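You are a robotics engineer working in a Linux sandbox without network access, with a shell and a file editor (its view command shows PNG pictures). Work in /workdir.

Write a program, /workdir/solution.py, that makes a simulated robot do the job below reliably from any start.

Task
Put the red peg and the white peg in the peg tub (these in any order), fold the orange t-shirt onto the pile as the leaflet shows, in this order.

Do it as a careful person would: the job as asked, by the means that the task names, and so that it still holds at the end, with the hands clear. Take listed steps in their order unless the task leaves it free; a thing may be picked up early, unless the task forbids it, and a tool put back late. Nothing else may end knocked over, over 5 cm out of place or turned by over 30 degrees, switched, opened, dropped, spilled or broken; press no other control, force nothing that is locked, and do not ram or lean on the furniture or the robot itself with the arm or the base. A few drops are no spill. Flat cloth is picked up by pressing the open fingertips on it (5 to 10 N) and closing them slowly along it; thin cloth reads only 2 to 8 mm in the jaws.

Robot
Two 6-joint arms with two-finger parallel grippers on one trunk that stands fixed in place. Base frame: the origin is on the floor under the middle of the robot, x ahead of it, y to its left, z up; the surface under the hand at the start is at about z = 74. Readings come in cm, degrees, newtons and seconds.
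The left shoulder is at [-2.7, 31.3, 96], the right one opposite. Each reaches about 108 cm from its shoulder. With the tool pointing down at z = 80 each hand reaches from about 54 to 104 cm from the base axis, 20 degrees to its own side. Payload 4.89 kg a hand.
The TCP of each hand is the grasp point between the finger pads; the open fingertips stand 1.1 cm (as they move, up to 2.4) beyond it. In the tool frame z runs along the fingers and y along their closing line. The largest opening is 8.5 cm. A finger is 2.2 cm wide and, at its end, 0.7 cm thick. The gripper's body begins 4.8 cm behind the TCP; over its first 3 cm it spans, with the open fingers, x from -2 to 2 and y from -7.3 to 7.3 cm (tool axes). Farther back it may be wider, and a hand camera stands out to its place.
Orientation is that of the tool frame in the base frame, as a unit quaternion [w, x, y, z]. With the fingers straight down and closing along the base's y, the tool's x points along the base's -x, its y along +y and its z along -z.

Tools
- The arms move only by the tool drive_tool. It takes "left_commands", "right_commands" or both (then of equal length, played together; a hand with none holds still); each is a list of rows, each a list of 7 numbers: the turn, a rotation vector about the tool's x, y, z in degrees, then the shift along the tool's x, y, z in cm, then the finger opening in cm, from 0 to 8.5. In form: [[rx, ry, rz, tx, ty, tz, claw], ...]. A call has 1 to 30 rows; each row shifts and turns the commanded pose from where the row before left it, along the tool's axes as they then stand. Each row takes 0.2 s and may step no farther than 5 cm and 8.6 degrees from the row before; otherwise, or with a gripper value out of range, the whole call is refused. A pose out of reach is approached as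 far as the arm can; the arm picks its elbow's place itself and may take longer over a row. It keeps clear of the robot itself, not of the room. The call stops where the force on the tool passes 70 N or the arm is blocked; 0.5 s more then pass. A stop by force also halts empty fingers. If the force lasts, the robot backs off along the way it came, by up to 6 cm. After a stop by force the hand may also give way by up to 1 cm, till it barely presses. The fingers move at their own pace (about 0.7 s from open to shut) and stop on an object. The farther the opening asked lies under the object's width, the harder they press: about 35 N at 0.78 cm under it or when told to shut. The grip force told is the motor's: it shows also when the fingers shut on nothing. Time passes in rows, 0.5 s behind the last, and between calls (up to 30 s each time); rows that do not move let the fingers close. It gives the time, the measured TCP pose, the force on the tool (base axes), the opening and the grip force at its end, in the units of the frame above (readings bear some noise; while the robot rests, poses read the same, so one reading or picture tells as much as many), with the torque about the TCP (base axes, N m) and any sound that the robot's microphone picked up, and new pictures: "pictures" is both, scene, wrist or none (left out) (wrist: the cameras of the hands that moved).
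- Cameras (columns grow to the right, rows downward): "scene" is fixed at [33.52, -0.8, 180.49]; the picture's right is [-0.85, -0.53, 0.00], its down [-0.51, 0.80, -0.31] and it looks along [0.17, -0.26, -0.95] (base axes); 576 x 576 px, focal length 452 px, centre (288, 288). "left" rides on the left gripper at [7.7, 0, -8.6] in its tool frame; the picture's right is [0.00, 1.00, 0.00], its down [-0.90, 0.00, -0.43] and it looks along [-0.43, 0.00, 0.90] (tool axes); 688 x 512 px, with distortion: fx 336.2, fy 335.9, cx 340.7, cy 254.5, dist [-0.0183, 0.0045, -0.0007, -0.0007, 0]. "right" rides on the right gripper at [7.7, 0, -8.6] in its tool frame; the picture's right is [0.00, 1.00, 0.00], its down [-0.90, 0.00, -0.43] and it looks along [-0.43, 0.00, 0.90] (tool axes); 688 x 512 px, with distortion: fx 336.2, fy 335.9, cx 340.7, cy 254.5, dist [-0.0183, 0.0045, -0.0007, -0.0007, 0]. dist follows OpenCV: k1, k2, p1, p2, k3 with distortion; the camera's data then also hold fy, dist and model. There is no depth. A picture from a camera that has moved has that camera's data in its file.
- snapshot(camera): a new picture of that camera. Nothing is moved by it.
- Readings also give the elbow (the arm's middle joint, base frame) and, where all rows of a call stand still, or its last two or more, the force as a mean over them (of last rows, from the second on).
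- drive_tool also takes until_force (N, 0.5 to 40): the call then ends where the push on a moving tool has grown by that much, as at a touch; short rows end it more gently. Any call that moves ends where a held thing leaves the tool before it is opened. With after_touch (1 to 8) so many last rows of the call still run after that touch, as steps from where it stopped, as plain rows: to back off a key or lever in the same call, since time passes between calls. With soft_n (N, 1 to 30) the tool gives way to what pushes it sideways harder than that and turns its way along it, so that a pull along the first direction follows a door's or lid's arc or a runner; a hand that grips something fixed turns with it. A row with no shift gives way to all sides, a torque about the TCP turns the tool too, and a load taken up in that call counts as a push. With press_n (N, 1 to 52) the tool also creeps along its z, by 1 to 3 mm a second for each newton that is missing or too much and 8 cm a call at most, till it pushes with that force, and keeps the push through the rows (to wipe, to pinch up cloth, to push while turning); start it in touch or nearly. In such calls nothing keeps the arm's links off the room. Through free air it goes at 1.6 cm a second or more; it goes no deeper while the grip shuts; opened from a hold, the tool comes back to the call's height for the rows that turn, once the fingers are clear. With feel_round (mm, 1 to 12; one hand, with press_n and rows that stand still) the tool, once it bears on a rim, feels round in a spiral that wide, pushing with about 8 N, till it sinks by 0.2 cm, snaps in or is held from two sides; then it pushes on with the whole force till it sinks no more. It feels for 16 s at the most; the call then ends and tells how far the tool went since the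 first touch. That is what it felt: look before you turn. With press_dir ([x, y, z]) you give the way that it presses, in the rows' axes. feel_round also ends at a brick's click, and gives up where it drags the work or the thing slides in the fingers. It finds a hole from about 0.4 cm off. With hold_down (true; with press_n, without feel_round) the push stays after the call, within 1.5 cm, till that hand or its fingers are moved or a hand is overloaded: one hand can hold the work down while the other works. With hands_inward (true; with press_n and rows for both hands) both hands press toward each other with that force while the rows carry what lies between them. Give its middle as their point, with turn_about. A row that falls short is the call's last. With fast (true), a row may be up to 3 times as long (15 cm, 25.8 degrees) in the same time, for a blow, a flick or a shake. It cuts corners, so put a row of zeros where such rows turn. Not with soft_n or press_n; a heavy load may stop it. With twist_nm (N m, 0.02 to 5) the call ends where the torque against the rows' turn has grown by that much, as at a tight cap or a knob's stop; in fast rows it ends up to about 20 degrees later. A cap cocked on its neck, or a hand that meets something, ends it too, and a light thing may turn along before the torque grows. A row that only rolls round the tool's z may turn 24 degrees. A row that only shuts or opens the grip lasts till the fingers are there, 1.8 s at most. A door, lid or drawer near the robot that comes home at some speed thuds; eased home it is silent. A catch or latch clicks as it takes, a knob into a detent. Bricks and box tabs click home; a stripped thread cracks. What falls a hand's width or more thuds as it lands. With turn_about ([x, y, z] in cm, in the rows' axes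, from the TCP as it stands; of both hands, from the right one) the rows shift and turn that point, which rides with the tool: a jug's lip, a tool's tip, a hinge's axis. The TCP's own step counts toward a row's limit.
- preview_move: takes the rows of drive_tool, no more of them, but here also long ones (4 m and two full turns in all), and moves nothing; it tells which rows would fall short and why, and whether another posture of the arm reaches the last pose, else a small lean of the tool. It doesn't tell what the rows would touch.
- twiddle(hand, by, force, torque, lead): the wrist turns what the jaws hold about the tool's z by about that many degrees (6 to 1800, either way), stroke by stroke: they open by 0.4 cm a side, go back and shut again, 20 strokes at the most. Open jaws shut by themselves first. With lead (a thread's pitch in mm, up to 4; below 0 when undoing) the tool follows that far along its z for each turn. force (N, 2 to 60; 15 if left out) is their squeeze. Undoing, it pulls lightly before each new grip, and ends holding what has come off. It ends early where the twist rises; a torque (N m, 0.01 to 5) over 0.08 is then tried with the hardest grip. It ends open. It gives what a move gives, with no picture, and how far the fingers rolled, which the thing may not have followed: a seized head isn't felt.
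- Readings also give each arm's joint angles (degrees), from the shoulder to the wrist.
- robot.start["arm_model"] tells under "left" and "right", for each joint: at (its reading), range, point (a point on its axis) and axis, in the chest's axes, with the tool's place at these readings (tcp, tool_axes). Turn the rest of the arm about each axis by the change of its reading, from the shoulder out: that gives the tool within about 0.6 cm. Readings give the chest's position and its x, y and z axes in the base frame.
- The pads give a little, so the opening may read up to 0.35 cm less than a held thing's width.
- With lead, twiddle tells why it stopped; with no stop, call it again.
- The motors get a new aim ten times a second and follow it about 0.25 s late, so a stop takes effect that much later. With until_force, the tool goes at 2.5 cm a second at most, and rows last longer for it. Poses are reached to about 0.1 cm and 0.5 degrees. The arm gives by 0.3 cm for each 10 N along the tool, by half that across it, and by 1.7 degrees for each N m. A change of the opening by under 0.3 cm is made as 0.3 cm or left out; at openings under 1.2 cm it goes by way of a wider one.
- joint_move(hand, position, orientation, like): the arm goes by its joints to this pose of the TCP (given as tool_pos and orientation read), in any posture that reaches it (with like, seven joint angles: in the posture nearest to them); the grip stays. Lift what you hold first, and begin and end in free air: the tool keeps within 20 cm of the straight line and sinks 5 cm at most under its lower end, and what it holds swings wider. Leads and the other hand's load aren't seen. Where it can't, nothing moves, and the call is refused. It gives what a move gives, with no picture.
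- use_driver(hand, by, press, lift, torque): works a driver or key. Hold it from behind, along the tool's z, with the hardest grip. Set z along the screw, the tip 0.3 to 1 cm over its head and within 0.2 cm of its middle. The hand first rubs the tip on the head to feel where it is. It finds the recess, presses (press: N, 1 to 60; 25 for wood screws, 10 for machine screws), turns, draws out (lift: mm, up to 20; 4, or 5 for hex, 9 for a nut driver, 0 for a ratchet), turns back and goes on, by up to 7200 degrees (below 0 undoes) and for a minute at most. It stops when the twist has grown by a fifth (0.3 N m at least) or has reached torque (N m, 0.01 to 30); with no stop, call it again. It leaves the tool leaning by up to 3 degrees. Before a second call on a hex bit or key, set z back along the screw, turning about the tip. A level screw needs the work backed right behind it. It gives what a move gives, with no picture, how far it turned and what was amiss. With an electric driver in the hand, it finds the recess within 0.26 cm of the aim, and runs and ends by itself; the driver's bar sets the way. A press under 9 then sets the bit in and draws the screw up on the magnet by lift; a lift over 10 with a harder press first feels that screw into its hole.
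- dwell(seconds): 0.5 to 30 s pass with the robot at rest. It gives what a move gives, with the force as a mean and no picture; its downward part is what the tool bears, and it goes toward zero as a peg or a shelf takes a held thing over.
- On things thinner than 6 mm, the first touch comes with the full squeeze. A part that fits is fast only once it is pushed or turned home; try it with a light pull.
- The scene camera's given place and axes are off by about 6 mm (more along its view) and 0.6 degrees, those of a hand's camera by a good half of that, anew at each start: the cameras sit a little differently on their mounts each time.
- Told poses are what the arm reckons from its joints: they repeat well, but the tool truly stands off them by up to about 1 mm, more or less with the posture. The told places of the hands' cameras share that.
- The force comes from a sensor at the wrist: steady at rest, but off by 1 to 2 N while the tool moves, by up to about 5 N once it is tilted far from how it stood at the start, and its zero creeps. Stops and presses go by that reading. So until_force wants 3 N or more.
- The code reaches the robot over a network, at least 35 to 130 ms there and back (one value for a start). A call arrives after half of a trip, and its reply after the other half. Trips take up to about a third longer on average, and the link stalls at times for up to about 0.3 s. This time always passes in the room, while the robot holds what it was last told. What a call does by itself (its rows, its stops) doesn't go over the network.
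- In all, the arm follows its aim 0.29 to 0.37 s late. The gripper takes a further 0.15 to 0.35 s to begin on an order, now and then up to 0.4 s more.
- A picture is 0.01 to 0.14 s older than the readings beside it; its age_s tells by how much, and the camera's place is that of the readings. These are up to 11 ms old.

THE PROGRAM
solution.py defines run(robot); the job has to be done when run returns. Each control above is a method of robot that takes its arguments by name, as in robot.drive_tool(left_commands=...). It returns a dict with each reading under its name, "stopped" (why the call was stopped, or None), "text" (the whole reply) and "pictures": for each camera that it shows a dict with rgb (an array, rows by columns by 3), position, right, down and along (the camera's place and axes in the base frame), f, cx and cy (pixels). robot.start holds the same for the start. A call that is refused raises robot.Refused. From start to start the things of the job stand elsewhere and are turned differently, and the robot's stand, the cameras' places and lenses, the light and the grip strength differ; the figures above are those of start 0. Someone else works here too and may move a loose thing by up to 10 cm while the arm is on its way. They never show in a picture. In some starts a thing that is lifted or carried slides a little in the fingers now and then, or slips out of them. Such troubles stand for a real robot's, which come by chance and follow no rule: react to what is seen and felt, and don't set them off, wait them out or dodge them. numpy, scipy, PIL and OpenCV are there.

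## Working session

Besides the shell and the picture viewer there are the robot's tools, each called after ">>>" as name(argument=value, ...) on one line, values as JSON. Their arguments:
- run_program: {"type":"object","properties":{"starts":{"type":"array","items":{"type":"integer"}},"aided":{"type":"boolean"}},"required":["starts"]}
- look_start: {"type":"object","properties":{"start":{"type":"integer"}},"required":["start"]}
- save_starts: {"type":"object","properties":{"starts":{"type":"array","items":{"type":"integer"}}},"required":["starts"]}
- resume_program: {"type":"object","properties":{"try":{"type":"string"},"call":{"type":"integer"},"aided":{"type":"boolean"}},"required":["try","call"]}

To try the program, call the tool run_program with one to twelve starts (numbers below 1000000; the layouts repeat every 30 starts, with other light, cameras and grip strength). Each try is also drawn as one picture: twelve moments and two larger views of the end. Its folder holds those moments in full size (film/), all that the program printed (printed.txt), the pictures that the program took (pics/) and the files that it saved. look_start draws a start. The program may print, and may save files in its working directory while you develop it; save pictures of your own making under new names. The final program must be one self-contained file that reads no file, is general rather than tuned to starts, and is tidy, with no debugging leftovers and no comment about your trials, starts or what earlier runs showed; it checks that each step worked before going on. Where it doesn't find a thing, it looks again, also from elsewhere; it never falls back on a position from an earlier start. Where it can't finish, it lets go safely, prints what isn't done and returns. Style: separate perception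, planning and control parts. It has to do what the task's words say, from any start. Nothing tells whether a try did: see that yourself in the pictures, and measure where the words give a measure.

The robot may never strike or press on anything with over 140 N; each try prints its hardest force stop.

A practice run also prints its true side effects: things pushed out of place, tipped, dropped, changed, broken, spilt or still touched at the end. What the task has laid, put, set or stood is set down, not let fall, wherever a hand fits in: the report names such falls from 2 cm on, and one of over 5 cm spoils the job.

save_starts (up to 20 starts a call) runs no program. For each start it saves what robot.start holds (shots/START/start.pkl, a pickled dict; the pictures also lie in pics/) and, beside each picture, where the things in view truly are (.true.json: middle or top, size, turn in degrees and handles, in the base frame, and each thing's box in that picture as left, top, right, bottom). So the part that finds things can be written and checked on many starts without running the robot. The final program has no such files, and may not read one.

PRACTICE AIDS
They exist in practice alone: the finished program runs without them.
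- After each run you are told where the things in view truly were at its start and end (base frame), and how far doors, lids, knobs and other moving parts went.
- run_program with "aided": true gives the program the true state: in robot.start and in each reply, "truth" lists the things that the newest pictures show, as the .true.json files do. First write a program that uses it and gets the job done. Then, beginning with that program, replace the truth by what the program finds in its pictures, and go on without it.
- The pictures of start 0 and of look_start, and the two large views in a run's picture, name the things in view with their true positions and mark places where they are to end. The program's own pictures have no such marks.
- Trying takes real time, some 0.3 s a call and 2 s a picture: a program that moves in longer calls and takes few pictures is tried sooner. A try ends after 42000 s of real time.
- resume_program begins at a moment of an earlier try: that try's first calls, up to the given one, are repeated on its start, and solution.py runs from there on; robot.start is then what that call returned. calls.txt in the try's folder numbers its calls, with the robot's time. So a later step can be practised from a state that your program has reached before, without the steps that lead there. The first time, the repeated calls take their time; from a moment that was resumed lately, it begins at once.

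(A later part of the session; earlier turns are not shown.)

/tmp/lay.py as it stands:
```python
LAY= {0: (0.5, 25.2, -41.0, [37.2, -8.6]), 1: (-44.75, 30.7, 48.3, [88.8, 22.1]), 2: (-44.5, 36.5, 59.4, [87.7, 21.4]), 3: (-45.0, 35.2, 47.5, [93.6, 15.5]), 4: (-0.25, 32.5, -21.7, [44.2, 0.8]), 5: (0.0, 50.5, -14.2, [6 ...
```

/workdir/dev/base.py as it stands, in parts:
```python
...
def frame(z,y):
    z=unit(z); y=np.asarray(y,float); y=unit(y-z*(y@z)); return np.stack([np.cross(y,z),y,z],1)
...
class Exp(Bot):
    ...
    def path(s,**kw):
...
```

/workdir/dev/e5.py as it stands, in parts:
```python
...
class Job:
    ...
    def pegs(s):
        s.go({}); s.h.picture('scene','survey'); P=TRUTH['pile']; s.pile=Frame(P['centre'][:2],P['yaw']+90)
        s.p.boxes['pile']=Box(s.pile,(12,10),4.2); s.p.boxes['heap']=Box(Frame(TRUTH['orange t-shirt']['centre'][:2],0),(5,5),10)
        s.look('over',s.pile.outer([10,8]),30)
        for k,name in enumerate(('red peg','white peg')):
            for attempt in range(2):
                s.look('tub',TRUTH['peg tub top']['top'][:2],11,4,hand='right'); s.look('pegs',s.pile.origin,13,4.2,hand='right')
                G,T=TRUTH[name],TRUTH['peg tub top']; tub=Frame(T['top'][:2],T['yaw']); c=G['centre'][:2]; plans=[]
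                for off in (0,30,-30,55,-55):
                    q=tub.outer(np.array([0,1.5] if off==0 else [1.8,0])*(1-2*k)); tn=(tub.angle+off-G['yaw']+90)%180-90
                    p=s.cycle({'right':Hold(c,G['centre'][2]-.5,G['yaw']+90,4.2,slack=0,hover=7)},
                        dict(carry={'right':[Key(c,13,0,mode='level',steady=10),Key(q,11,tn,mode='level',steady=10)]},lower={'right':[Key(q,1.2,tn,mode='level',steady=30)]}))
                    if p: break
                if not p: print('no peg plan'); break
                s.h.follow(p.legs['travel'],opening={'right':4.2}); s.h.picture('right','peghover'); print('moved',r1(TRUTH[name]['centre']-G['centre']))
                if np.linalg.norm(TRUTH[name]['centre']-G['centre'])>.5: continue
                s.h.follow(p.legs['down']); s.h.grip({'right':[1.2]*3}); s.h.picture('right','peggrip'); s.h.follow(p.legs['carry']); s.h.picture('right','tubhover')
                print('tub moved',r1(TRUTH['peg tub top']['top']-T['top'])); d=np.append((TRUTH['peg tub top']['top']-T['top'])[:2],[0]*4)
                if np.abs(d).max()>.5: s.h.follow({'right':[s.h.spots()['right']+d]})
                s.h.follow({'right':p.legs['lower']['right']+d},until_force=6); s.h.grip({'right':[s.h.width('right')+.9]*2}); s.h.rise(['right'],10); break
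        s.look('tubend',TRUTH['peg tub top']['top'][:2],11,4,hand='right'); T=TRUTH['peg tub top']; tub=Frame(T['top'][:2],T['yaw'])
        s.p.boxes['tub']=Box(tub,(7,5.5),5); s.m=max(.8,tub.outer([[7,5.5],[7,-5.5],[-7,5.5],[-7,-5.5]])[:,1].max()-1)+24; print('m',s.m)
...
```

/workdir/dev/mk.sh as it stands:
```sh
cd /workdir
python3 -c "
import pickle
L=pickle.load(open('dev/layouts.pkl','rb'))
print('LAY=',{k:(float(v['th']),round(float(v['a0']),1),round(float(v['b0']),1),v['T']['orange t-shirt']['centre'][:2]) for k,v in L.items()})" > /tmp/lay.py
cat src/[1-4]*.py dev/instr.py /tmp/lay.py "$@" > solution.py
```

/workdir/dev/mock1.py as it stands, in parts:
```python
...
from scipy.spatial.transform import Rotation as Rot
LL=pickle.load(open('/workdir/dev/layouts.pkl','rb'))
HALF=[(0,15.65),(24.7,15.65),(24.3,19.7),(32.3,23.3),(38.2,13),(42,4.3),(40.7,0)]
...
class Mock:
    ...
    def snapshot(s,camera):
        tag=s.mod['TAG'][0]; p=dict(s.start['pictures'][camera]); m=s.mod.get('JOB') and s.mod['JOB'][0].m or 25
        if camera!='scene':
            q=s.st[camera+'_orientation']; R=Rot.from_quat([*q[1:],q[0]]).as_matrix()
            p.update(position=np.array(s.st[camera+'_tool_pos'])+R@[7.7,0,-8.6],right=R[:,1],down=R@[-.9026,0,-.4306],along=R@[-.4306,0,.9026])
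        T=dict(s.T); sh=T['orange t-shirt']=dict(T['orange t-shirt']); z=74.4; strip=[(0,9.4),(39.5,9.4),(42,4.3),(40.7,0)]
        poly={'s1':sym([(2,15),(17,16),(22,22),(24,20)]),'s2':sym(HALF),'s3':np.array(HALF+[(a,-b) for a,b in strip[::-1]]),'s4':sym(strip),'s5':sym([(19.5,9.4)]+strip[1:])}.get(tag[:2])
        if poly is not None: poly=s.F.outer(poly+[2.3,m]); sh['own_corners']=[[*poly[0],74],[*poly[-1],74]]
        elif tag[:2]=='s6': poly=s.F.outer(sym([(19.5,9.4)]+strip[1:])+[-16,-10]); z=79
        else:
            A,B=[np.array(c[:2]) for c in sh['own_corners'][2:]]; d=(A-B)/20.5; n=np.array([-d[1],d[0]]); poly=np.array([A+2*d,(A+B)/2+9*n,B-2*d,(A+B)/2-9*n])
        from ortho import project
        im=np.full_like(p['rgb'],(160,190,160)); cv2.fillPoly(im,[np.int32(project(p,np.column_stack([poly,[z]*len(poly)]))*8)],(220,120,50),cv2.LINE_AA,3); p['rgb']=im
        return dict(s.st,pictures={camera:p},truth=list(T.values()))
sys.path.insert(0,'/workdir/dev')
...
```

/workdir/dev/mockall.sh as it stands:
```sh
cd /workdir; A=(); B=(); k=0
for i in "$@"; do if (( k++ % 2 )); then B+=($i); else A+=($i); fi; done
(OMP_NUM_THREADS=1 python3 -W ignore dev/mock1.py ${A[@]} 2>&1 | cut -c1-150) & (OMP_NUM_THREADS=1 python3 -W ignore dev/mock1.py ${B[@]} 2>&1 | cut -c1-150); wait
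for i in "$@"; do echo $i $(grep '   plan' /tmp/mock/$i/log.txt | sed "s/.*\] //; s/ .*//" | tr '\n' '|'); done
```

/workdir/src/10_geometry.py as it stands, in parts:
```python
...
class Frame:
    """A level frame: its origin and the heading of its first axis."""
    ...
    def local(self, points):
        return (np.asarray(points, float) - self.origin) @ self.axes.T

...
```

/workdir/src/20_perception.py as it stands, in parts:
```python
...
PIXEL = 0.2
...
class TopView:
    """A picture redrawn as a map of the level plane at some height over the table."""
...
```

```bash
cd /workdir; sed -i "s/v\['T'\]\['orange t-shirt'\]\['centre'\]\[:2\])/v['T']['orange t-shirt']['centre'][:2],v['T']['pile']['centre'][:2],v['T']['pile']['yaw'])/" dev/mk.sh
python3 - <<'E'
s=open('dev/e5.py').read()
s=s.replace("P=TRUTH['pile']; s.pile=Frame(P['centre'][:2],P['yaw']+90)","P=LAY[s.lay]; s.pile=Frame(s.h.frame.local(P[4]),P[5]+90-s.h.frame.angle)")
s=s.replace("G,T=TRUTH[name],TRUTH['peg tub top']","G,T=TRUTH[name],TRUTH['peg tub top']")
open('dev/e5.py','w').write(s)
s=open('dev/mock1.py').read()
s=s.replace("truth=list(T.values()))","truth=[v for k,v in T.items() if k not in('pile','pile0','leaflet','peg tub')])")
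open('dev/mock1.py','w').write(s)
E
sh dev/mk.sh dev/e5.py; bash dev/mockall.sh 4 24; cat /tmp/mock/4/log.txt | head -30 | cut -c1-220
```

```text
24 done 203 [] 
4 done 184 [] 
4 0.6|0.4|1.4|0.3|0.3|0.2|0.9|0.2|0.2|30.4|49.6|
24 0.9|0.4|2.4|3.0|0.3|0.1|0.3|0.2|0.1|0.7|2.5|1.1|1.9|28.3|52.8|
4 {'s1': 'plain', 'Amid': 0, 'along': 0, 'hem': (3, 1.4), 'swing': 'p1', 'shake': 0, 'seq': 0, 'sp': (3, 1.5, 1.2), 'slean': 0, 'up': ('a', 3, 1.4), 'tr': 'b', 'redo': 1}
  t=4.2 real=0 n=18   l:[13.0, 97.3, 38.0, 40.3, 0.0, 0.0] w=8.5 F=[0.0, 0.0, 0.0] r:[13.7, -53.5, 38.0, -39.8, -0.0, 0.0] w=8.5 F=[0.0, 0.0, 0.0]
   truth survey {'centre': [11.7, 22.7, 3.2], 'corners': [[21.9, 17.7, 0.4], [6.7, 34.4, 0.8], [1.7, 26.9, 0.2], [18.9, 12.8, 0.3]], 'top_z': 85.1, 'own_corners': [[19.6, 23.2, 0.1], [12.4, 22.3, 0.1], [6.7, 32.5, 0.1], 
  t=7.2 real=1 n=12   l:[13.0, 97.3, 38.0, 40.2, -0.0, 0.0] w=8.5 F=[0.0, 0.0, 0.0] r:[8.5, -7.1, 66.5, 20.7, 7.5, 2.8] w=8.5 F=[0.0, 0.0, 0.0]
   truth over {'centre': [11.7, 22.7, 3.2], 'corners': [[21.9, 17.7, 0.4], [6.7, 34.4, 0.8], [1.7, 26.9, 0.2], [18.9, 12.8, 0.3]], 'top_z': 85.1, 'own_corners': [[19.6, 23.2, 0.1], [12.4, 22.3, 0.1], [6.7, 32.5, 0.1], [1
  t=10.8 real=1 n=15   l:[13.0, 97.3, 38.0, 40.2, 0.0, -0.0] w=8.5 F=[0.0, 0.0, 0.0] r:[43.0, -7.9, 19.2, 10.1, -9.8, -1.8] w=8.5 F=[0.0, 0.0, 0.0]
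   truth tub {'centre': [11.7, 22.7, 3.2], 'corners': [[21.9, 17.7, 0.4], [6.7, 34.4, 0.8], [1.7, 26.9, 0.2], [18.9, 12.8, 0.3]], 'top_z': 85.1, 'own_corners': [[19.6, 23.2, 0.1], [12.4, 22.3, 0.1], [6.7, 32.5, 0.1], [17
  t=12.6 real=1 n=6   l:[13.0, 97.3, 38.0, 40.2, 0.0, -0.0] w=8.5 F=[0.0, 0.0, 0.0] r:[19.8, -8.7, 24.4, 14.1, -9.7, -2.4] w=8.5 F=[0.0, 0.0, 0.0]
   truth pegs {'centre': [11.7, 22.7, 3.2], 'corners': [[21.9, 17.7, 0.4], [6.7, 34.4, 0.8], [1.7, 26.9, 0.2], [18.9, 12.8, 0.3]], 'top_z': 85.1, 'own_corners': [[19.6, 23.2, 0.1], [12.4, 22.3, 0.1], [6.7, 32.5, 0.1], [1
   plan ['right'] 0.6 0.1s
  t=15.8 real=1 n=13   l:[13.0, 97.3, 38.0, 40.2, 0.0, -0.0] w=8.5 F=[0.0, 0.0, 0.0] r:[11.4, -8.1, 11.5, 105.2, 0.0, -0.0] w=4.2 F=[0.0, 0.0, 0.0]
   truth peghover {'centre': [11.7, 22.7, 3.2], 'corners': [[21.9, 17.7, 0.4], [6.7, 34.4, 0.8], [1.7, 26.9, 0.2], [18.9, 12.8, 0.3]], 'top_z': 85.1, 'own_corners': [[19.6, 23.2, 0.1], [12.4, 22.3, 0.1], [6.7, 32.5, 0.1]
moved [0.0, 0.0, 0.0]
  t=16.8 real=1 n=2   r:[11.4, -8.1, 4.5, 105.2, 0.0, 0.0] w=4.2 F=[0.0, 0.0, 0.0]
  t=18.0 real=1 n=3   r:[11.4, -8.1, 4.5, 105.2, 0.0, 0.0] w=1.2 F=[0.0, 0.0, 0.0]
   truth peggrip {'centre': [11.7, 22.7, 3.2], 'corners': [[21.9, 17.7, 0.4], [6.7, 34.4, 0.8], [1.7, 26.9, 0.2], [18.9, 12.8, 0.3]], 'top_z': 85.1, 'own_corners': [[19.6, 23.2, 0.1], [12.4, 22.3, 0.1], [6.7, 32.5, 0.1],
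  t=20.2 real=1 n=8   r:[39.1, -9.1, 11.0, 82.2, 0.0, 0.0] w=1.2 F=[0.0, 0.0, 0.0]
   truth tubhover {'centre': [11.7, 22.7, 3.2], 'corners': [[21.9, 17.7, 0.4], [6.7, 34.4, 0.8], [1.7, 26.9, 0.2], [18.9, 12.8, 0.3]], 'top_z': 85.1, 'own_corners': [[19.6, 23.2, 0.1], [12.4, 22.3, 0.1], [6.7, 32.5, 0.1]
tub moved [0.0, 0.0, 0.0]
  t=21.4 real=1 n=3 {'until_force': 6}  r:[39.1, -9.1, 1.2, 82.2, 0.0, -0.0] w=1.2 F=[0.0, 0.0, 0.0]
  t=22.4 real=1 n=2   r:[39.1, -9.1, 1.2, 82.3, 0.0, -0.0] w=2.1 F=[0.0, 0.0, 0.0]
  t=23.6 real=1 n=3   r:[39.1, -9.1, 11.2, 82.3, 0.0, 0.0] w=2.1 F=[0.0, 0.0, 0.0]
  t=26.2 real=1 n=10   l:[13.0, 97.3, 38.0, 40.2, -0.0, 0.0] w=8.5 F=[0.0, 0.0, 0.0] r:[43.0, -7.9, 19.2, 10.1, -9.8, -1.8] w=8.5 F=[0.0, 0.0, 0.0]
   truth tub {'centre': [11.7, 22.7, 3.2], 'corners': [[21.9, 17.7, 0.4], [6.7, 34.4, 0.8], [1.7, 26.9, 0.2], [18.9, 12.8, 0.3]], 'top_z': 85.1, 'own_corners': [[19.6, 23.2, 0.1], [12.4, 22.3, 0.1], [6.7, 32.5, 0.1], [17
  t=28.0 real=1 n=6   l:[13.0, 97.3, 38.0, 40.2, 0.0, -0.0] w=8.5 F=[0.0, 0.0, 0.0] r:[19.8, -8.7, 24.4, 14.1, -9.7, -2.4] w=8.5 F=[0.0, 0.0, 0.0]
   truth pegs {'centre': [11.7, 22.7, 3.2], 'corners': [[21.9, 17.7, 0.4], [6.7, 34.4, 0.8], [1.7, 26.9, 0.2], [18.9, 12.8, 0.3]], 'top_z': 85.1, 'own_corners': [[19.6, 23.2, 0.1], [12.4, 22.3, 0.1], [6.7, 32.5, 0.1], [1
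   plan ['right'] 0.4 0.1s
  t=30.8 real=1 n=11   l:[13.0, 97.3, 38.0, 40.2, 0.0, -0.0] w=8.5 F=[0.0, 0.0, 0.0] r:[18.0, -10.8, 11.5, 85.2, -0.0, -0.0] w=4.2 F=[0.0, 0.0, 0.0]
   truth peghover {'centre': [11.7, 22.7, 3.2], 'corners': [[21.9, 17.7, 0.4], [6.7, 34.4, 0.8], [1.7, 26.9, 0.2], [18.9, 12.8, 0.3]], 'top_z': 85.1, 'own_corners': [[19.6, 23.2, 0.1], [12.4, 22.3, 0.1], [6.7, 32.5, 0.1]
moved [0.0, 0.0, 0.0]
```

>>> run_program(starts=[4,6,14,16,17,19,22,24,28,0,8,12], aided=true)

```text
start 4: the program ran to its end; ended at 258 s after 138 calls; force stops 0; side effects: small tee is still touched; picture: runs/009_start4/film.png
truly, at the start (base frame, cm): red peg middle [43.8, -30.1, 79.0], turned -75.0 degrees; peg tub top [70.0, -30.9, 74.4], turned -98.0 degrees; white peg middle [50.4, -32.7, 79.0], turned -95.0 degrees; orange t-shirt middle [44.2, 0.8, 77.2], its own corners (two of the hem, then the upper outer ends) [[52.1, 1.3, 74.1], [44.9, 0.4, 74.1], [39.2, 10.6, 74.1], [49.8, -6.9, 74.1]], the middle of its top edge [35.8, 3.0, 74.5], 20% lying open; folded blue t-shirt middle [46.9, -31.9, 77.1], turned -86.0 degrees; folded blue t-shirt middle [48.1, -31.2, 75.0], turned -89.0 degrees; peg tub middle [70.0, -30.9, 76.5], turned -98.0 degrees
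truly, at the end (base frame, cm): red peg middle [71.9, -31.2, 75.2], turned -99.0 degrees; peg tub top [70.0, -30.9, 74.4], turned -98.0 degrees; white peg middle [68.5, -30.8, 75.2], turned -98.0 degrees; orange t-shirt middle [59.6, 7.9, 94.5], its own corners (two of the hem, then the upper outer ends) [[67.4, 8.0, 87.0], [60.0, 13.3, 97.5], [57.1, 18.0, 80.7], [61.1, 7.2, 88.6]], the middle of its top edge [62.5, 0.7, 84.6], 16% lying open; leaflet middle [97.4, 4.3, 87.3], turned -91.0 degrees

start 6: the program ran to its end; ended at 302 s after 167 calls; force stops 0; side effects: none; picture: runs/009_start6/film.png
truly, at the start (base frame, cm): red peg middle [38.3, -30.2, 79.0], turned -78.0 degrees; peg tub top [67.5, -28.8, 74.4], turned -97.0 degrees; white peg middle [44.8, -33.2, 79.0], turned -98.0 degrees; orange t-shirt middle [41.5, 5.4, 77.2], its own corners (two of the hem, then the upper outer ends) [[49.4, 4.8, 74.1], [42.1, 5.0, 74.1], [37.9, 15.8, 74.1], [45.9, -2.9, 74.1]], the middle of its top edge [33.5, 8.8, 74.5], 20% lying open; peg tub middle [67.5, -28.8, 76.5], turned -97.0 degrees; folded blue t-shirt middle [41.3, -32.1, 77.1], turned -89.0 degrees; folded blue t-shirt middle [42.3, -31.7, 75.0], turned -91.0 degrees; leaflet middle [90.2, 7.8, 87.3], turned -95.0 degrees
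truly, at the end (base frame, cm): red peg middle [69.6, -29.0, 75.2], turned -99.0 degrees; peg tub top [67.5, -28.8, 74.4], turned -97.0 degrees; white peg middle [66.1, -28.7, 75.2], turned -97.0 degrees; orange t-shirt middle [41.7, -32.9, 79.1], its own corners (two of the hem, then the upper outer ends) [[47.5, -22.0, 78.4], [41.5, -41.3, 76.1], [49.9, -35.2, 79.6], [45.5, -26.8, 79.6]], the middle of its top edge [53.5, -31.6, 75.4], 35% lying open

start 14: the program ran to its end; ended at 233 s after 133 calls; force stops 0; side effects: none; picture: runs/009_start14/film.png
truly, at the start (base frame, cm): red peg middle [52.8, -10.4, 79.0], turned -73.0 degrees; peg tub top [81.4, -9.5, 74.4], turned -118.0 degrees; white peg middle [59.5, -12.8, 79.0], turned -93.0 degrees; orange t-shirt middle [57.0, 19.2, 77.2], its own corners (two of the hem, then the upper outer ends) [[64.5, 16.7, 74.1], [57.5, 18.7, 74.1], [56.0, 30.2, 74.1], [59.2, 10.1, 74.1]], the middle of its top edge [50.0, 24.5, 74.5], 20% lying open; folded blue t-shirt middle [55.9, -12.1, 77.1], turned -84.0 degrees; folded blue t-shirt middle [57.1, -11.2, 75.0], turned -86.0 degrees; peg tub middle [81.4, -9.5, 76.5], turned -118.0 degrees
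truly, at the end (base frame, cm): red peg middle [82.9, -10.3, 75.2], turned -119.0 degrees; peg tub top [81.4, -9.5, 74.4], turned -118.0 degrees; white peg middle [62.7, -8.4, 79.0], turned -132.0 degrees; orange t-shirt middle [63.7, 23.4, 75.0], its own corners (two of the hem, then the upper outer ends) [[42.6, 15.7, 75.9], [45.0, 39.5, 74.3], [72.3, 25.8, 74.9], [72.4, 20.7, 76.0]], the middle of its top edge [83.2, 23.6, 74.2], 53% lying open; leaflet middle [105.7, 22.0, 87.3], turned -84.0 degrees

start 16: the program ran to its end; ended at 288 s after 155 calls; force stops 0; side effects: none; picture: runs/009_start16/film.png
truly, at the start (base frame, cm): red peg middle [38.0, -17.4, 79.0], turned -79.0 degrees; peg tub top [63.6, -15.8, 74.4], turned -96.0 degrees; white peg middle [44.4, -20.5, 79.0], turned -99.0 degrees; orange t-shirt middle [42.2, 24.6, 77.2], its own corners (two of the hem, then the upper outer ends) [[50.0, 23.2, 74.1], [42.8, 24.1, 74.1], [39.6, 35.3, 74.1], [45.8, 15.8, 74.1]], the middle of its top edge [34.5, 28.7, 74.5], 21% lying open; folded blue t-shirt middle [40.9, -19.4, 77.1], turned -89.0 degrees; folded blue t-shirt middle [41.9, -19.1, 75.0], turned -92.0 degrees; peg tub middle [63.6, -15.8, 76.5], turned -96.0 degrees
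truly, at the end (base frame, cm): red peg middle [65.6, -16.0, 75.2], turned -96.0 degrees; peg tub top [63.6, -15.8, 74.4], turned -96.0 degrees; white peg middle [62.2, -15.8, 75.2], turned -96.0 degrees; orange t-shirt middle [39.5, -19.3, 80.0], its own corners (two of the hem, then the upper outer ends) [[51.1, -10.9, 78.2], [51.3, -24.6, 78.5], [38.6, -16.7, 82.9], [28.2, -18.7, 79.0]], the middle of its top edge [37.2, -20.5, 83.1], 25% lying open

start 17: the program ran to its end; ended at 282 s after 138 calls; force stops 0; side effects: none; picture: runs/009_start17/film.png
truly, at the start (base frame, cm): red peg middle [37.5, 0.1, 79.0], turned -76.0 degrees; peg tub top [65.6, 4.5, 74.4], turned -93.0 degrees; white peg middle [44.1, -2.7, 79.0], turned -96.0 degrees; orange t-shirt middle [41.6, 38.5, 77.2], its own corners (two of the hem, then the upper outer ends) [[49.0, 35.6, 74.1], [42.0, 37.9, 74.1], [41.1, 49.5, 74.1], [43.4, 29.2, 74.1]], the middle of its top edge [34.8, 44.0, 74.5], 20% lying open; peg tub middle [65.6, 4.5, 76.5], turned -93.0 degrees; folded blue t-shirt middle [40.5, -1.8, 77.1], turned -87.0 degrees; folded blue t-shirt middle [41.7, -1.2, 75.0], turned -90.0 degrees
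truly, at the end (base frame, cm): red peg middle [66.6, 5.3, 75.2], turned -94.0 degrees; peg tub top [64.7, 5.4, 74.4], turned -94.0 degrees; white peg middle [63.2, 5.6, 75.2], turned -91.0 degrees; orange t-shirt middle [48.0, 31.0, 74.9], its own corners (two of the hem, then the upper outer ends) [[31.0, 35.7, 74.8], [31.0, 49.5, 74.2], [53.1, 30.7, 76.0], [58.8, 17.4, 74.9]], the middle of its top edge [67.4, 32.8, 75.6], 50% lying open; folded blue t-shirt middle [40.5, -1.8, 77.1], turned -87.0 degrees; folded blue t-shirt middle [41.7, -1.2, 75.0], turned -90.0 degrees

start 19: the program ran to its end; ended at 216 s after 115 calls; force stops 0; side effects: none; picture: runs/009_start19/film.png
truly, at the start (base frame, cm): red peg middle [38.2, -14.3, 79.0], turned -79.0 degrees; peg tub top [64.4, -14.5, 74.4], turned -86.0 degrees; white peg middle [44.7, -17.4, 79.0], turned -99.0 degrees; orange t-shirt middle [41.3, 14.8, 77.2], its own corners (two of the hem, then the upper outer ends) [[49.3, 14.5, 74.1], [42.0, 14.4, 74.1], [37.3, 25.0, 74.1], [46.1, 6.6, 74.1]], the middle of its top edge [33.2, 17.8, 74.5], 21% lying open; peg tub middle [64.4, -14.5, 76.5], turned -86.0 degrees; leaflet middle [96.6, 11.3, 87.3], turned -92.0 degrees; folded blue t-shirt middle [41.2, -16.3, 77.1], turned -90.0 degrees; folded blue t-shirt middle [42.2, -16.0, 75.0], turned -92.0 degrees
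truly, at the end (base frame, cm): red peg middle [66.3, -14.3, 75.2], turned -87.0 degrees; peg tub top [64.4, -14.5, 74.4], turned -86.0 degrees; white peg middle [62.8, -14.5, 75.2], turned -85.0 degrees; orange t-shirt middle [47.3, 15.3, 75.0], its own corners (two of the hem, then the upper outer ends) [[31.0, 14.8, 76.4], [28.7, 32.4, 77.2], [52.4, 13.9, 76.0], [61.4, 6.8, 75.1]], the middle of its top edge [66.9, 19.1, 75.3], 47% lying open

start 22: the program ran to its end; ended at 257 s after 148 calls; force stops 0; side effects: none; picture: runs/009_start22/film.png
truly, at the start (base frame, cm): red peg middle [43.6, -39.0, 79.0], turned -77.0 degrees; peg tub top [70.9, -44.1, 74.4], turned -103.0 degrees; white peg middle [50.1, -41.9, 79.0], turned -97.0 degrees; orange t-shirt middle [45.6, -2.9, 77.2], its own corners (two of the hem, then the upper outer ends) [[53.5, -2.6, 74.1], [46.3, -3.3, 74.1], [40.8, 7.0, 74.1], [50.9, -10.7, 74.1]], the middle of its top edge [37.2, -0.5, 74.5], 21% lying open; folded blue t-shirt middle [46.6, -40.9, 77.1], turned -87.0 degrees; folded blue t-shirt middle [47.7, -40.4, 75.0], turned -90.0 degrees
truly, at the end (base frame, cm): red peg middle [72.9, -44.6, 75.2], turned -104.0 degrees; peg tub top [70.9, -44.1, 74.4], turned -103.0 degrees; white peg middle [69.5, -43.7, 75.2], turned -104.0 degrees; orange t-shirt middle [47.3, -41.5, 79.9], its own corners (two of the hem, then the upper outer ends) [[52.0, -36.6, 79.0], [56.7, -45.8, 78.4], [49.9, -42.6, 79.6], [54.7, -35.2, 78.6]], the middle of its top edge [59.4, -45.4, 77.5], 25% lying open

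start 24: the program ran to its end; ended at 175 s after 109 calls; force stops 0; side effects: none; picture: runs/009_start24/film.png
truly, at the start (base frame, cm): red peg middle [38.1, -26.2, 79.0], turned -76.0 degrees; peg tub top [65.1, -25.5, 74.4], turned -110.0 degrees; white peg middle [44.7, -29.0, 79.0], turned -96.0 degrees; orange t-shirt middle [41.6, 5.8, 77.2], its own corners (two of the hem, then the upper outer ends) [[49.3, 7.8, 74.1], [42.3, 5.6, 74.1], [34.8, 14.5, 74.1], [48.5, -0.7, 74.1]], the middle of its top edge [32.9, 6.4, 74.5], 20% lying open; leaflet middle [94.2, 4.7, 87.3], turned -92.0 degrees; peg tub middle [65.1, -25.5, 76.5], turned -110.0 degrees; folded blue t-shirt middle [41.1, -28.1, 77.1], turned -87.0 degrees; folded blue t-shirt middle [42.2, -27.5, 75.0], turned -90.0 degrees
truly, at the end (base frame, cm): red peg middle [66.6, -26.1, 75.2], turned -113.0 degrees; peg tub top [65.2, -25.6, 74.4], turned -111.0 degrees; white peg middle [63.8, -25.0, 75.2], turned -109.0 degrees; orange t-shirt middle [48.1, 8.9, 74.7], its own corners (two of the hem, then the upper outer ends) [[31.3, -9.6, 74.2], [25.2, 20.6, 73.8], [56.3, 27.9, 74.1], [58.6, 6.9, 76.6]], the middle of its top edge [66.6, 7.9, 74.6], 72% lying open; peg tub middle [65.2, -25.6, 76.5], turned -111.0 degrees; folded blue t-shirt middle [42.2, -27.5, 75.0], turned -90.0 degrees; folded blue t-shirt middle [41.1, -28.1, 77.1], turned -87.0 degrees; leaflet middle [94.2, 4.7, 87.3], turned -92.0 degrees

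start 28: the program ran to its end; ended at 285 s after 152 calls; force stops 0; side effects: none; picture: runs/009_start28/film.png
truly, at the start (base frame, cm): red peg middle [47.7, -20.8, 79.0], turned -72.0 degrees; peg tub top [75.9, -17.7, 74.4], turned -71.0 degrees; white peg middle [54.4, -23.1, 79.0], turned -92.0 degrees; orange t-shirt middle [49.0, 12.8, 77.2], its own corners (two of the hem, then the upper outer ends) [[57.0, 12.5, 74.1], [49.7, 12.4, 74.1], [45.0, 23.1, 74.1], [53.8, 4.6, 74.1]], the middle of its top edge [40.9, 15.9, 74.5], 21% lying open; folded blue t-shirt middle [50.8, -22.5, 77.1], turned -82.0 degrees; folded blue t-shirt middle [52.0, -21.5, 75.0], turned -85.0 degrees; peg tub middle [75.9, -17.7, 76.5], turned -71.0 degrees
truly, at the end (base frame, cm): red peg middle [77.8, -17.1, 75.2], turned -71.0 degrees; peg tub top [75.9, -17.7, 74.4], turned -71.0 degrees; white peg middle [74.5, -18.1, 75.2], turned -70.0 degrees; orange t-shirt middle [49.6, -22.7, 79.5], its own corners (two of the hem, then the upper outer ends) [[57.7, -12.7, 78.3], [54.7, -31.6, 77.2], [55.3, -28.2, 79.1], [55.6, -22.1, 79.1]], the middle of its top edge [60.9, -18.5, 78.3], 31% lying open
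truly, parts that move: white pizza box lid flap turns from 90 (shut) to 0 (open) degrees: 0 at the start, 0 to 0 on the way, 0 at the end; white pizza box right lid wing turns from 90 (shut) to 0 (open) degrees: 0 at the start, 0 to 0 on the way, 0 at the end; white pizza box lid turns from 90 (shut) to 0 (open) degrees: 0 at the start, 0 to 0 on the way, 0 at the end; white pizza box left lid wing turns from 90 (shut) to 0 (open) degrees: 0 at the start, 0 to 0 on the way, 0 at the end

start 0: the program ran to its end; ended at 171 s after 93 calls; force stops 0; side effects: none; picture: runs/009_start0/film.png
truly, at the start (base frame, cm): red peg middle [37.1, -48.9, 79.0], turned -74.0 degrees; peg tub top [67.7, -43.5, 74.4], turned -98.0 degrees; white peg middle [43.8, -51.5, 79.0], turned -94.0 degrees; orange t-shirt middle [37.2, -8.6, 77.2], its own corners (two of the hem, then the upper outer ends) [[45.1, -8.5, 74.1], [37.8, -9.0, 74.1], [32.6, 1.4, 74.1], [42.4, -16.5, 74.1]], the middle of its top edge [28.9, -6.0, 74.5], 20% lying open; folded blue t-shirt middle [40.2, -50.7, 77.1], turned -85.0 degrees; folded blue t-shirt middle [41.4, -49.9, 75.0], turned -87.0 degrees; peg tub middle [67.7, -43.5, 76.5], turned -98.0 degrees
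truly, at the end (base frame, cm): red peg middle [69.6, -43.9, 75.2], turned -98.0 degrees; peg tub top [67.7, -43.5, 74.4], turned -98.0 degrees; white peg middle [66.0, -43.2, 75.2], turned -97.0 degrees; orange t-shirt middle [45.4, -7.8, 74.9], its own corners (two of the hem, then the upper outer ends) [[27.5, -29.0, 74.2], [27.5, 2.6, 74.5], [61.1, 9.7, 74.2], [39.9, -1.1, 76.5]], the middle of its top edge [56.7, -11.8, 74.9], 58% lying open; folded blue t-shirt middle [40.2, -50.7, 77.1], turned -85.0 degrees; folded blue t-shirt middle [41.4, -49.9, 75.0], turned -87.0 degrees

start 8: the program ran to its end; ended at 257 s after 132 calls; force stops 1, the hardest at 70 N; side effects: none; picture: runs/009_start8/film.png
truly, at the start (base frame, cm): red peg middle [58.7, -17.2, 79.0], turned -75.0 degrees; peg tub top [86.9, -18.8, 74.4], turned -75.0 degrees; white peg middle [65.3, -19.9, 79.0], turned -95.0 degrees; orange t-shirt middle [62.6, 14.4, 77.2], its own corners (two of the hem, then the upper outer ends) [[70.3, 16.5, 74.1], [63.3, 14.2, 74.1], [55.7, 23.0, 74.1], [69.6, 8.1, 74.1]], the middle of its top edge [53.9, 14.9, 74.5], 21% lying open; folded blue t-shirt middle [61.8, -19.0, 77.1], turned -86.0 degrees; folded blue t-shirt middle [63.0, -18.3, 75.0], turned -88.0 degrees
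truly, at the end (base frame, cm): peg tub top [86.9, -18.8, 74.4], turned -75.0 degrees; orange t-shirt middle [63.4, -20.6, 79.1], its own corners (two of the hem, then the upper outer ends) [[63.5, -10.4, 78.3], [67.0, -28.3, 75.5], [70.3, -22.7, 78.2], [70.4, -6.3, 75.2]], the middle of its top edge [74.5, -29.6, 76.2], 36% lying open

start 12: the program ran to its end; ended at 261 s after 139 calls; force stops 0; side effects: big peg1 was dropped, not set down; red peg was let fall 7 cm into its place; picture: runs/009_start12/film.png
truly, at the start (base frame, cm): red peg middle [62.0, -11.5, 79.0], turned -74.0 degrees; peg tub top [91.4, -10.7, 74.4], turned -110.0 degrees; white peg middle [68.7, -14.1, 79.0], turned -94.0 degrees; orange t-shirt middle [64.0, 28.0, 77.2], its own corners (two of the hem, then the upper outer ends) [[71.8, 29.0, 74.1], [64.7, 27.7, 74.1], [58.4, 37.6, 74.1], [69.9, 20.7, 74.1]], the middle of its top edge [55.4, 29.8, 74.5], 21% lying open; folded blue t-shirt middle [65.1, -13.3, 77.1], turned -85.0 degrees; folded blue t-shirt middle [66.3, -12.5, 75.0], turned -88.0 degrees; peg tub middle [91.4, -10.7, 76.5], turned -110.0 degrees
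truly, at the end (base frame, cm): red peg middle [65.0, -9.9, 79.0], turned -83.0 degrees; peg tub top [91.4, -10.7, 74.4], turned -110.0 degrees; white peg middle [68.7, -14.1, 79.0], turned -94.0 degrees; orange t-shirt middle [81.3, 25.6, 75.5], its own corners (two of the hem, then the upper outer ends) [[67.0, 33.0, 74.4], [90.5, 32.5, 77.6], [86.2, 31.4, 75.3], [82.3, 18.6, 76.3]], the middle of its top edge [95.2, 19.6, 74.2], 32% lying open; folded blue t-shirt middle [65.1, -13.3, 77.1], turned -85.0 degrees; folded blue t-shirt middle [66.3, -12.5, 75.0], turned -88.0 degrees; leaflet middle [118.7, 19.6, 87.3], turned -100.0 degrees
truly, parts that move: white pizza box lid flap turns from 90 (shut) to 0 (open) degrees: 0 at the start, 0 to 0 on the way, 0 at the end; white pizza box lid turns from 90 (shut) to 0 (open) degrees: 0 at the start, 0 to 0 on the way, 0 at the end; white pizza box right lid wing turns from 90 (shut) to 0 (open) degrees: 0 at the start, 0 to 0 on the way, 0 at the end; white pizza box left lid wing turns from 90 (shut) to 0 (open) degrees: 0 at the start, 0 to 0 on the way, 0 at the end
```

```bash
cd /workdir; cat > dev/lib.py <<'E'
import sys,pickle,glob,os,numpy as np,cv2
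sys.path.insert(0,'/workdir/dev')
src=''.join(open(f).read() for f in sorted(glob.glob('/workdir/src/[1-3]*.py')))
exec(compile(src,'src','exec'))
def load(f): return pickle.load(open(f,'rb'))
def pk(run,start,pat): return sorted(glob.glob(f'/workdir/runs/{run:03d}_start{start}/p???_{pat}.pkl'))
def top(f,centre=None,half=30,h=.4,px=8,truth=True):
    "ortho picture, a up, b left"
    p=load(f); T=p.get('truth',{}).get('orange t-shirt')
    if centre is None: centre=(23,25)
    global PIXEL; old=PIXEL; PIXEL=1/px
    v=TopView(dict(p,on_hand=False),centre,half,h); PIXEL=old
    im=np.uint8(np.clip(v.rgb*v.seen[...,None],0,1)*255).copy()
    P=lambda q:(int((centre[1]+half-q[1])*px),int((centre[0]+half-q[0])*px))
    for k in range(-100,150,10):
        x,y=P((k,k)); cv2.line(im,(x,0),(x,5),(255,255,255)); cv2.line(im,(0,y),(5,y),(255,255,255))
        cv2.putText(im,str(k),(6,y+4),0,.3,(255,255,255)); cv2.putText(im,str(k),(x-6,14),0,.3,(255,255,255))
    if T and truth:
        for c,col in zip(T['own_corners']+[T['neck']],[(255,0,255),(0,0,255),(0,160,0),(0,255,255),(255,255,255)]): cv2.circle(im,P(c),2,col,-1)
    return im
def label(im,t):
    im=im.copy(); cv2.putText(im,t,(3,im.shape[0]-5),0,.45,(0,0,0),3); cv2.putText(im,t,(3,im.shape[0]-5),0,.45,(255,255,0),1); return im
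def sheet(ims,cols,out='/tmp/s.png',size=None):
    if size: ims=[cv2.resize(i,size,interpolation=cv2.INTER_AREA) for i in ims]
    H,W=max(i.shape[0] for i in ims),max(i.shape[1] for i in ims); rows=-(-len(ims)//cols); S=np.zeros((rows*H,cols*W,3),np.uint8)
    for k,i in enumerate(ims): S[k//cols*H:k//cols*H+i.shape[0],k%cols*W:k%cols*W+i.shape[1]]=i
    cv2.imwrite(out,S[...,::-1])
def name(f): return f.split('_start')[1].split('/')[0]+' '+os.path.basename(f)[1:-4]
def starts(run): return sorted(int(d.split('start')[1]) for d in glob.glob(f'/workdir/runs/{run:03d}_start*'))
def stage(run,pat,cols=4,S=None,**k): sheet([label(top(f,**k),name(f)) for s in S or starts(run) for f in pk(run,s,pat)],cols)
def raw(files,cols=4,size=(430,320),crop=None):
    ims=[]
    for f in files:
        im=load(f)['rgb']
        if crop: im=im[crop[1]:crop[3],crop[0]:crop[2]]
        ims.append(label(cv2.resize(im,size,interpolation=cv2.INTER_AREA),name(f)))
    sheet(ims,cols)
E
for d in runs/009_*; do echo "$d $(head -1 $d/log.txt | cut -c1-200)"; grep -E 'TROUBLE|Trouble|SPAN|area|no peg|Error' $d/log.txt | tr '\n' ';' | cut -c1-600; echo; done; python3 -c "
from dev.lib import *
stage(9,'s1_*',px=6,centre=(18,25),half=30)"
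```

```text
runs/009_start0 0 {'s1': 'shake', 'Amid': 0, 'along': 0, 'hem': (2.6, 1.2), 'swing': 'p1', 'shake': 1, 'seq': 1, 'sp': (3, 1.5, 1.2), 'slean': 0, 'up': ('a', 3, 0.8), 'tr': 'd', 'redo': 1}
SPAN 42.2;s1 area 636 whole True;s2 area 1263 whole True;TROUBLE the left hand fell short;    raise Trouble(f'the {hand} hand fell short');<run_path>.Trouble: the left hand fell short;

runs/009_start12 12 {'s1': 'shake', 'Amid': 0, 'along': 0, 'hem': (3, 1.4), 'swing': 'p15', 'shake': 1, 'seq': 2, 'sp': (3, 1.5, 1.2), 'slean': 0, 'up': ('b', 3, 1.2), 'tr': 'collar', 'redo': 1}
PEG TROUBLE a move was stopped: stopped in row 5 (right hand): the held thing left the tool; the commanded pose is now the measured one;SPAN 40.9;s1 area 662 whole True;s2 area 1374 whole True;s3 area 1009 whole True;s4 area 789 whole True;TROUBLE missed;s5 area 457 whole True;TROUBLE a move was stopped: stopped in row 4 (left hand): the arm was blocked (arm near the other arm); the commanded pose is now the measured one;    raise Trouble(f'a move was stopped: {stopped}');<run_path>.Trouble: a move was stopped: stopped in row 4 (left hand): the arm was blocked (arm near the other arm); the com

runs/009_start14 14 {'s1': 'edge', 'Amid': 0, 'along': 0, 'hem': (3, 1.4), 'swing': 'p1', 'shake': 1, 'seq': 1, 'sp': (3, 1.5, 1.2), 'slean': 0, 'up': ('b', 3, 1.2), 'tr': 'd', 'redo': 1}
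SPAN 41.4;s1 area 929 whole True;s2 area 1382 whole True;s3 area 1038 whole True;TROUBLE missed;TROUBLE missed;    s.put(plan,name+'miss'); raise Trouble('missed');<run_path>.Trouble: missed;

runs/009_start16 16 {'s1': 'plain', 'Amid': 1, 'along': 0, 'hem': (3, 2.3), 'swing': 'small', 'shake': 0, 'seq': 0, 'sp': (3, 1.5, 1.2), 'slean': 25, 'up': ('b', 3, 1.2), 'tr': 'collar', 'redo': 1}
SPAN 39.5;s1 area 624 whole True;s2 area 1386 whole True;s3 area 1034 whole True;s4 area 684 whole True;s5 area 327 whole True;s6 area 358 whole False;

runs/009_start17 17 {'s1': 'plain', 'Amid': 0, 'along': 1, 'hem': (3, 0.8), 'swing': 'pump', 'shake': 0, 'seq': 0, 'sp': 'edge', 'slean': 0, 'up': ('a', 3, 1.4), 'tr': 'b', 'redo': 1}
SPAN 41.3;s1 area 689 whole True;s2 area 1086 whole True;s2b area 1365 whole True;s3 area 1167 whole True;s4 area 743 whole True;TROUBLE a move was stopped: stopped in row 26 (left hand): the arm was blocked (arm near the other arm); the commanded pose is now the measured one;    raise Trouble(f'a move was stopped: {stopped}');<run_path>.Trouble: a move was stopped: stopped in row 26 (left hand): the arm was blocked (arm near the other arm); the commanded pose is now the measured one;

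runs/009_start19 19 {'s1': 'shake', 'Amid': 0, 'along': 1, 'hem': (3, 1.4), 'swing': 'p1', 'shake': 1, 'seq': 1, 'sp': (2.2, 1.1, 0.8), 'slean': 0, 'up': ('d', 3, 1.5), 'tr': 'one', 'redo': 1}
SPAN 40.3;s1 area 642 whole True;s2 area 1320 whole True;s3 area 1070 whole True;TROUBLE the right hand fell short;    raise Trouble(f'the {hand} hand fell short');<run_path>.Trouble: the right hand fell short;

runs/009_start22 22 {'s1': 'shake', 'Amid': 1, 'along': 0, 'hem': (2.2, 1.0), 'swing': 'p15', 'shake': 0, 'seq': 0, 'sp': (3, 1.5, 1.2), 'slean': 25, 'up': ('a', 3, 1.4), 'tr': 'one', 'redo': 1}
SPAN 39.4;s1 area 708 whole True;s2 area 1388 whole True;s3 area 1108 whole True;s4 area 711 whole True;s5 area 391 whole True;s6 area 320 whole True;

runs/009_start24 24 {'s1': 'plain', 'Amid': 0, 'along': 0, 'hem': (3, 1.4), 'swing': 'small', 'shake': 1, 'seq': 1, 'sp': 'edge', 'slean': 0, 'up': ('d', 3, 1.5), 'tr': 'd', 'redo': 1}
SPAN 41.5;s1 area 629 whole True;s2 area 1379 whole True;TROUBLE missed;TROUBLE missed;    s.put(plan,name+'miss'); raise Trouble('missed');<run_path>.Trouble: missed;

runs/009_start28 28 {'s1': 'edge', 'Amid': 0, 'along': 1, 'hem': (3, 1.4), 'swing': 'p15', 'shake': 0, 'seq': 0, 'sp': (3, 1.5, 0.8), 'slean': 0, 'up': ('b', 3, 0.8), 'tr': 'b', 'redo': 1}
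SPAN 41.0;s1 area 880 whole True;s2 area 1441 whole True;s3 area 1022 whole True;s4 area 676 whole True;s5 area 342 whole True;s6 area 446 whole True;

runs/009_start4 4 {'s1': 'plain', 'Amid': 0, 'along': 0, 'hem': (3, 1.4), 'swing': 'p1', 'shake': 0, 'seq': 0, 'sp': (3, 1.5, 1.2), 'slean': 0, 'up': ('a', 3, 1.4), 'tr': 'b', 'redo': 1}
SPAN 41.0;s1 area 615 whole True;s2 area 1324 whole True;s3 area 919 whole True;s4 area 789 whole True;s5 area 438 whole True;TROUBLE a move was stopped: stopped in row 1 (left hand): the arm was blocked (arm near the other arm); the commanded pose is now the measured one;    raise Trouble(f'a move was stopped: {stopped}');<run_path>.Trouble: a move was stopped: stopped in row 1 (left hand): the arm was blocked (arm near the other arm); the commanded pose is now the measured one;

runs/009_start6 6 {'s1': 'shake', 'Amid': 0, 'along': 0, 'hem': (2.2, 1.0), 'swing': 'p2', 'shake': 0, 'seq': 0, 'sp': (2.2, 1.1, 0.8), 'slean': 0, 'up': ('a', 2.4, 1.0), 'tr': 'd', 'redo': 1}
SPAN 40.9;s1 area 607 whole True;s2 area 1384 whole True;s3 area 1077 whole True;s4 area 743 whole True;TROUBLE missed;s5 area 411 whole True;s6 area 480 whole True;

runs/009_start8 8 {'s1': 'edge', 'Amid': 1, 'along': 0, 'hem': (2.2, 1.0), 'swing': 'p1', 'shake': 0, 'seq': 0, 'sp': (3, 1.5, 1.2), 'slean': 0, 'up': ('a', 3, 1.4), 'tr': 'b', 'redo': 1}
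PEG TROUBLE a move was stopped: stopped in row 2 (right hand): the force on the tool passed its limit at 70 N (the readings are from after the stop); the commanded pose is now the measured one;SPAN 40.5;s1 area 799 whole True;s2 area 1313 whole True;s3 area 1100 whole True;s4 area 714 whole True;s5 area 421 whole True;s6 area 466 whole True;
```

View /tmp/s.png

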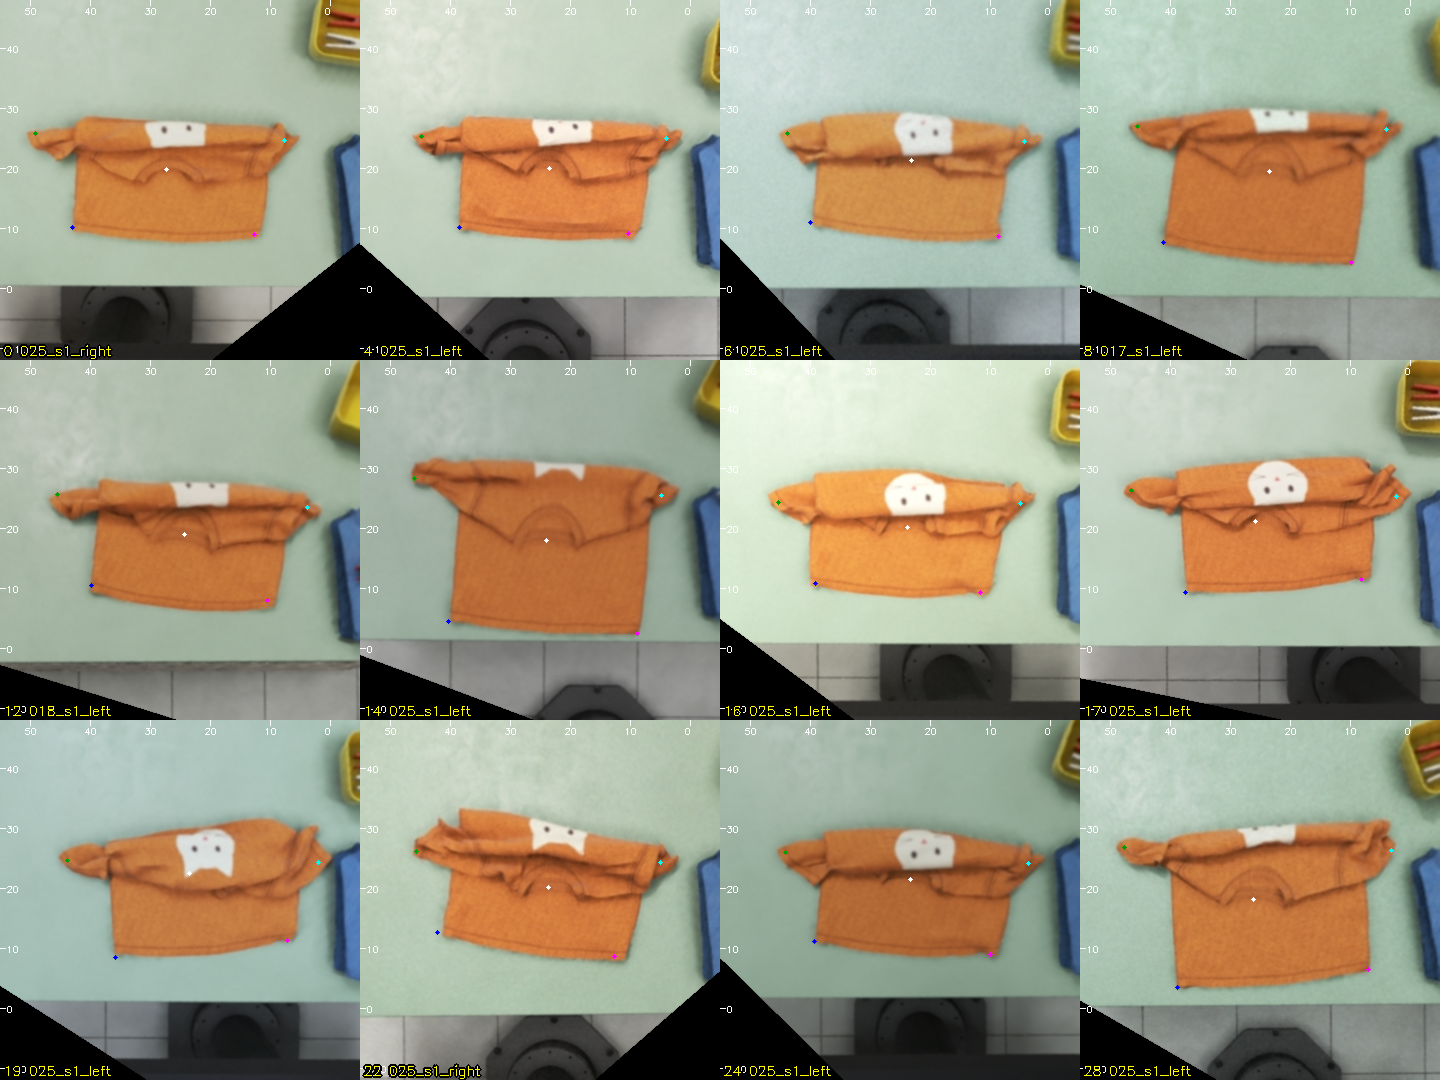

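```bash
cd /workdir; python3 -c "
from dev.lib import *
fs=[f for s in starts(9) for f in pk(9,s,'s2*')]
sheet([label(top(f,px=6,centre=(24,25),half=27),name(f)) for f in fs],5)"
```

```text
(no output)
```

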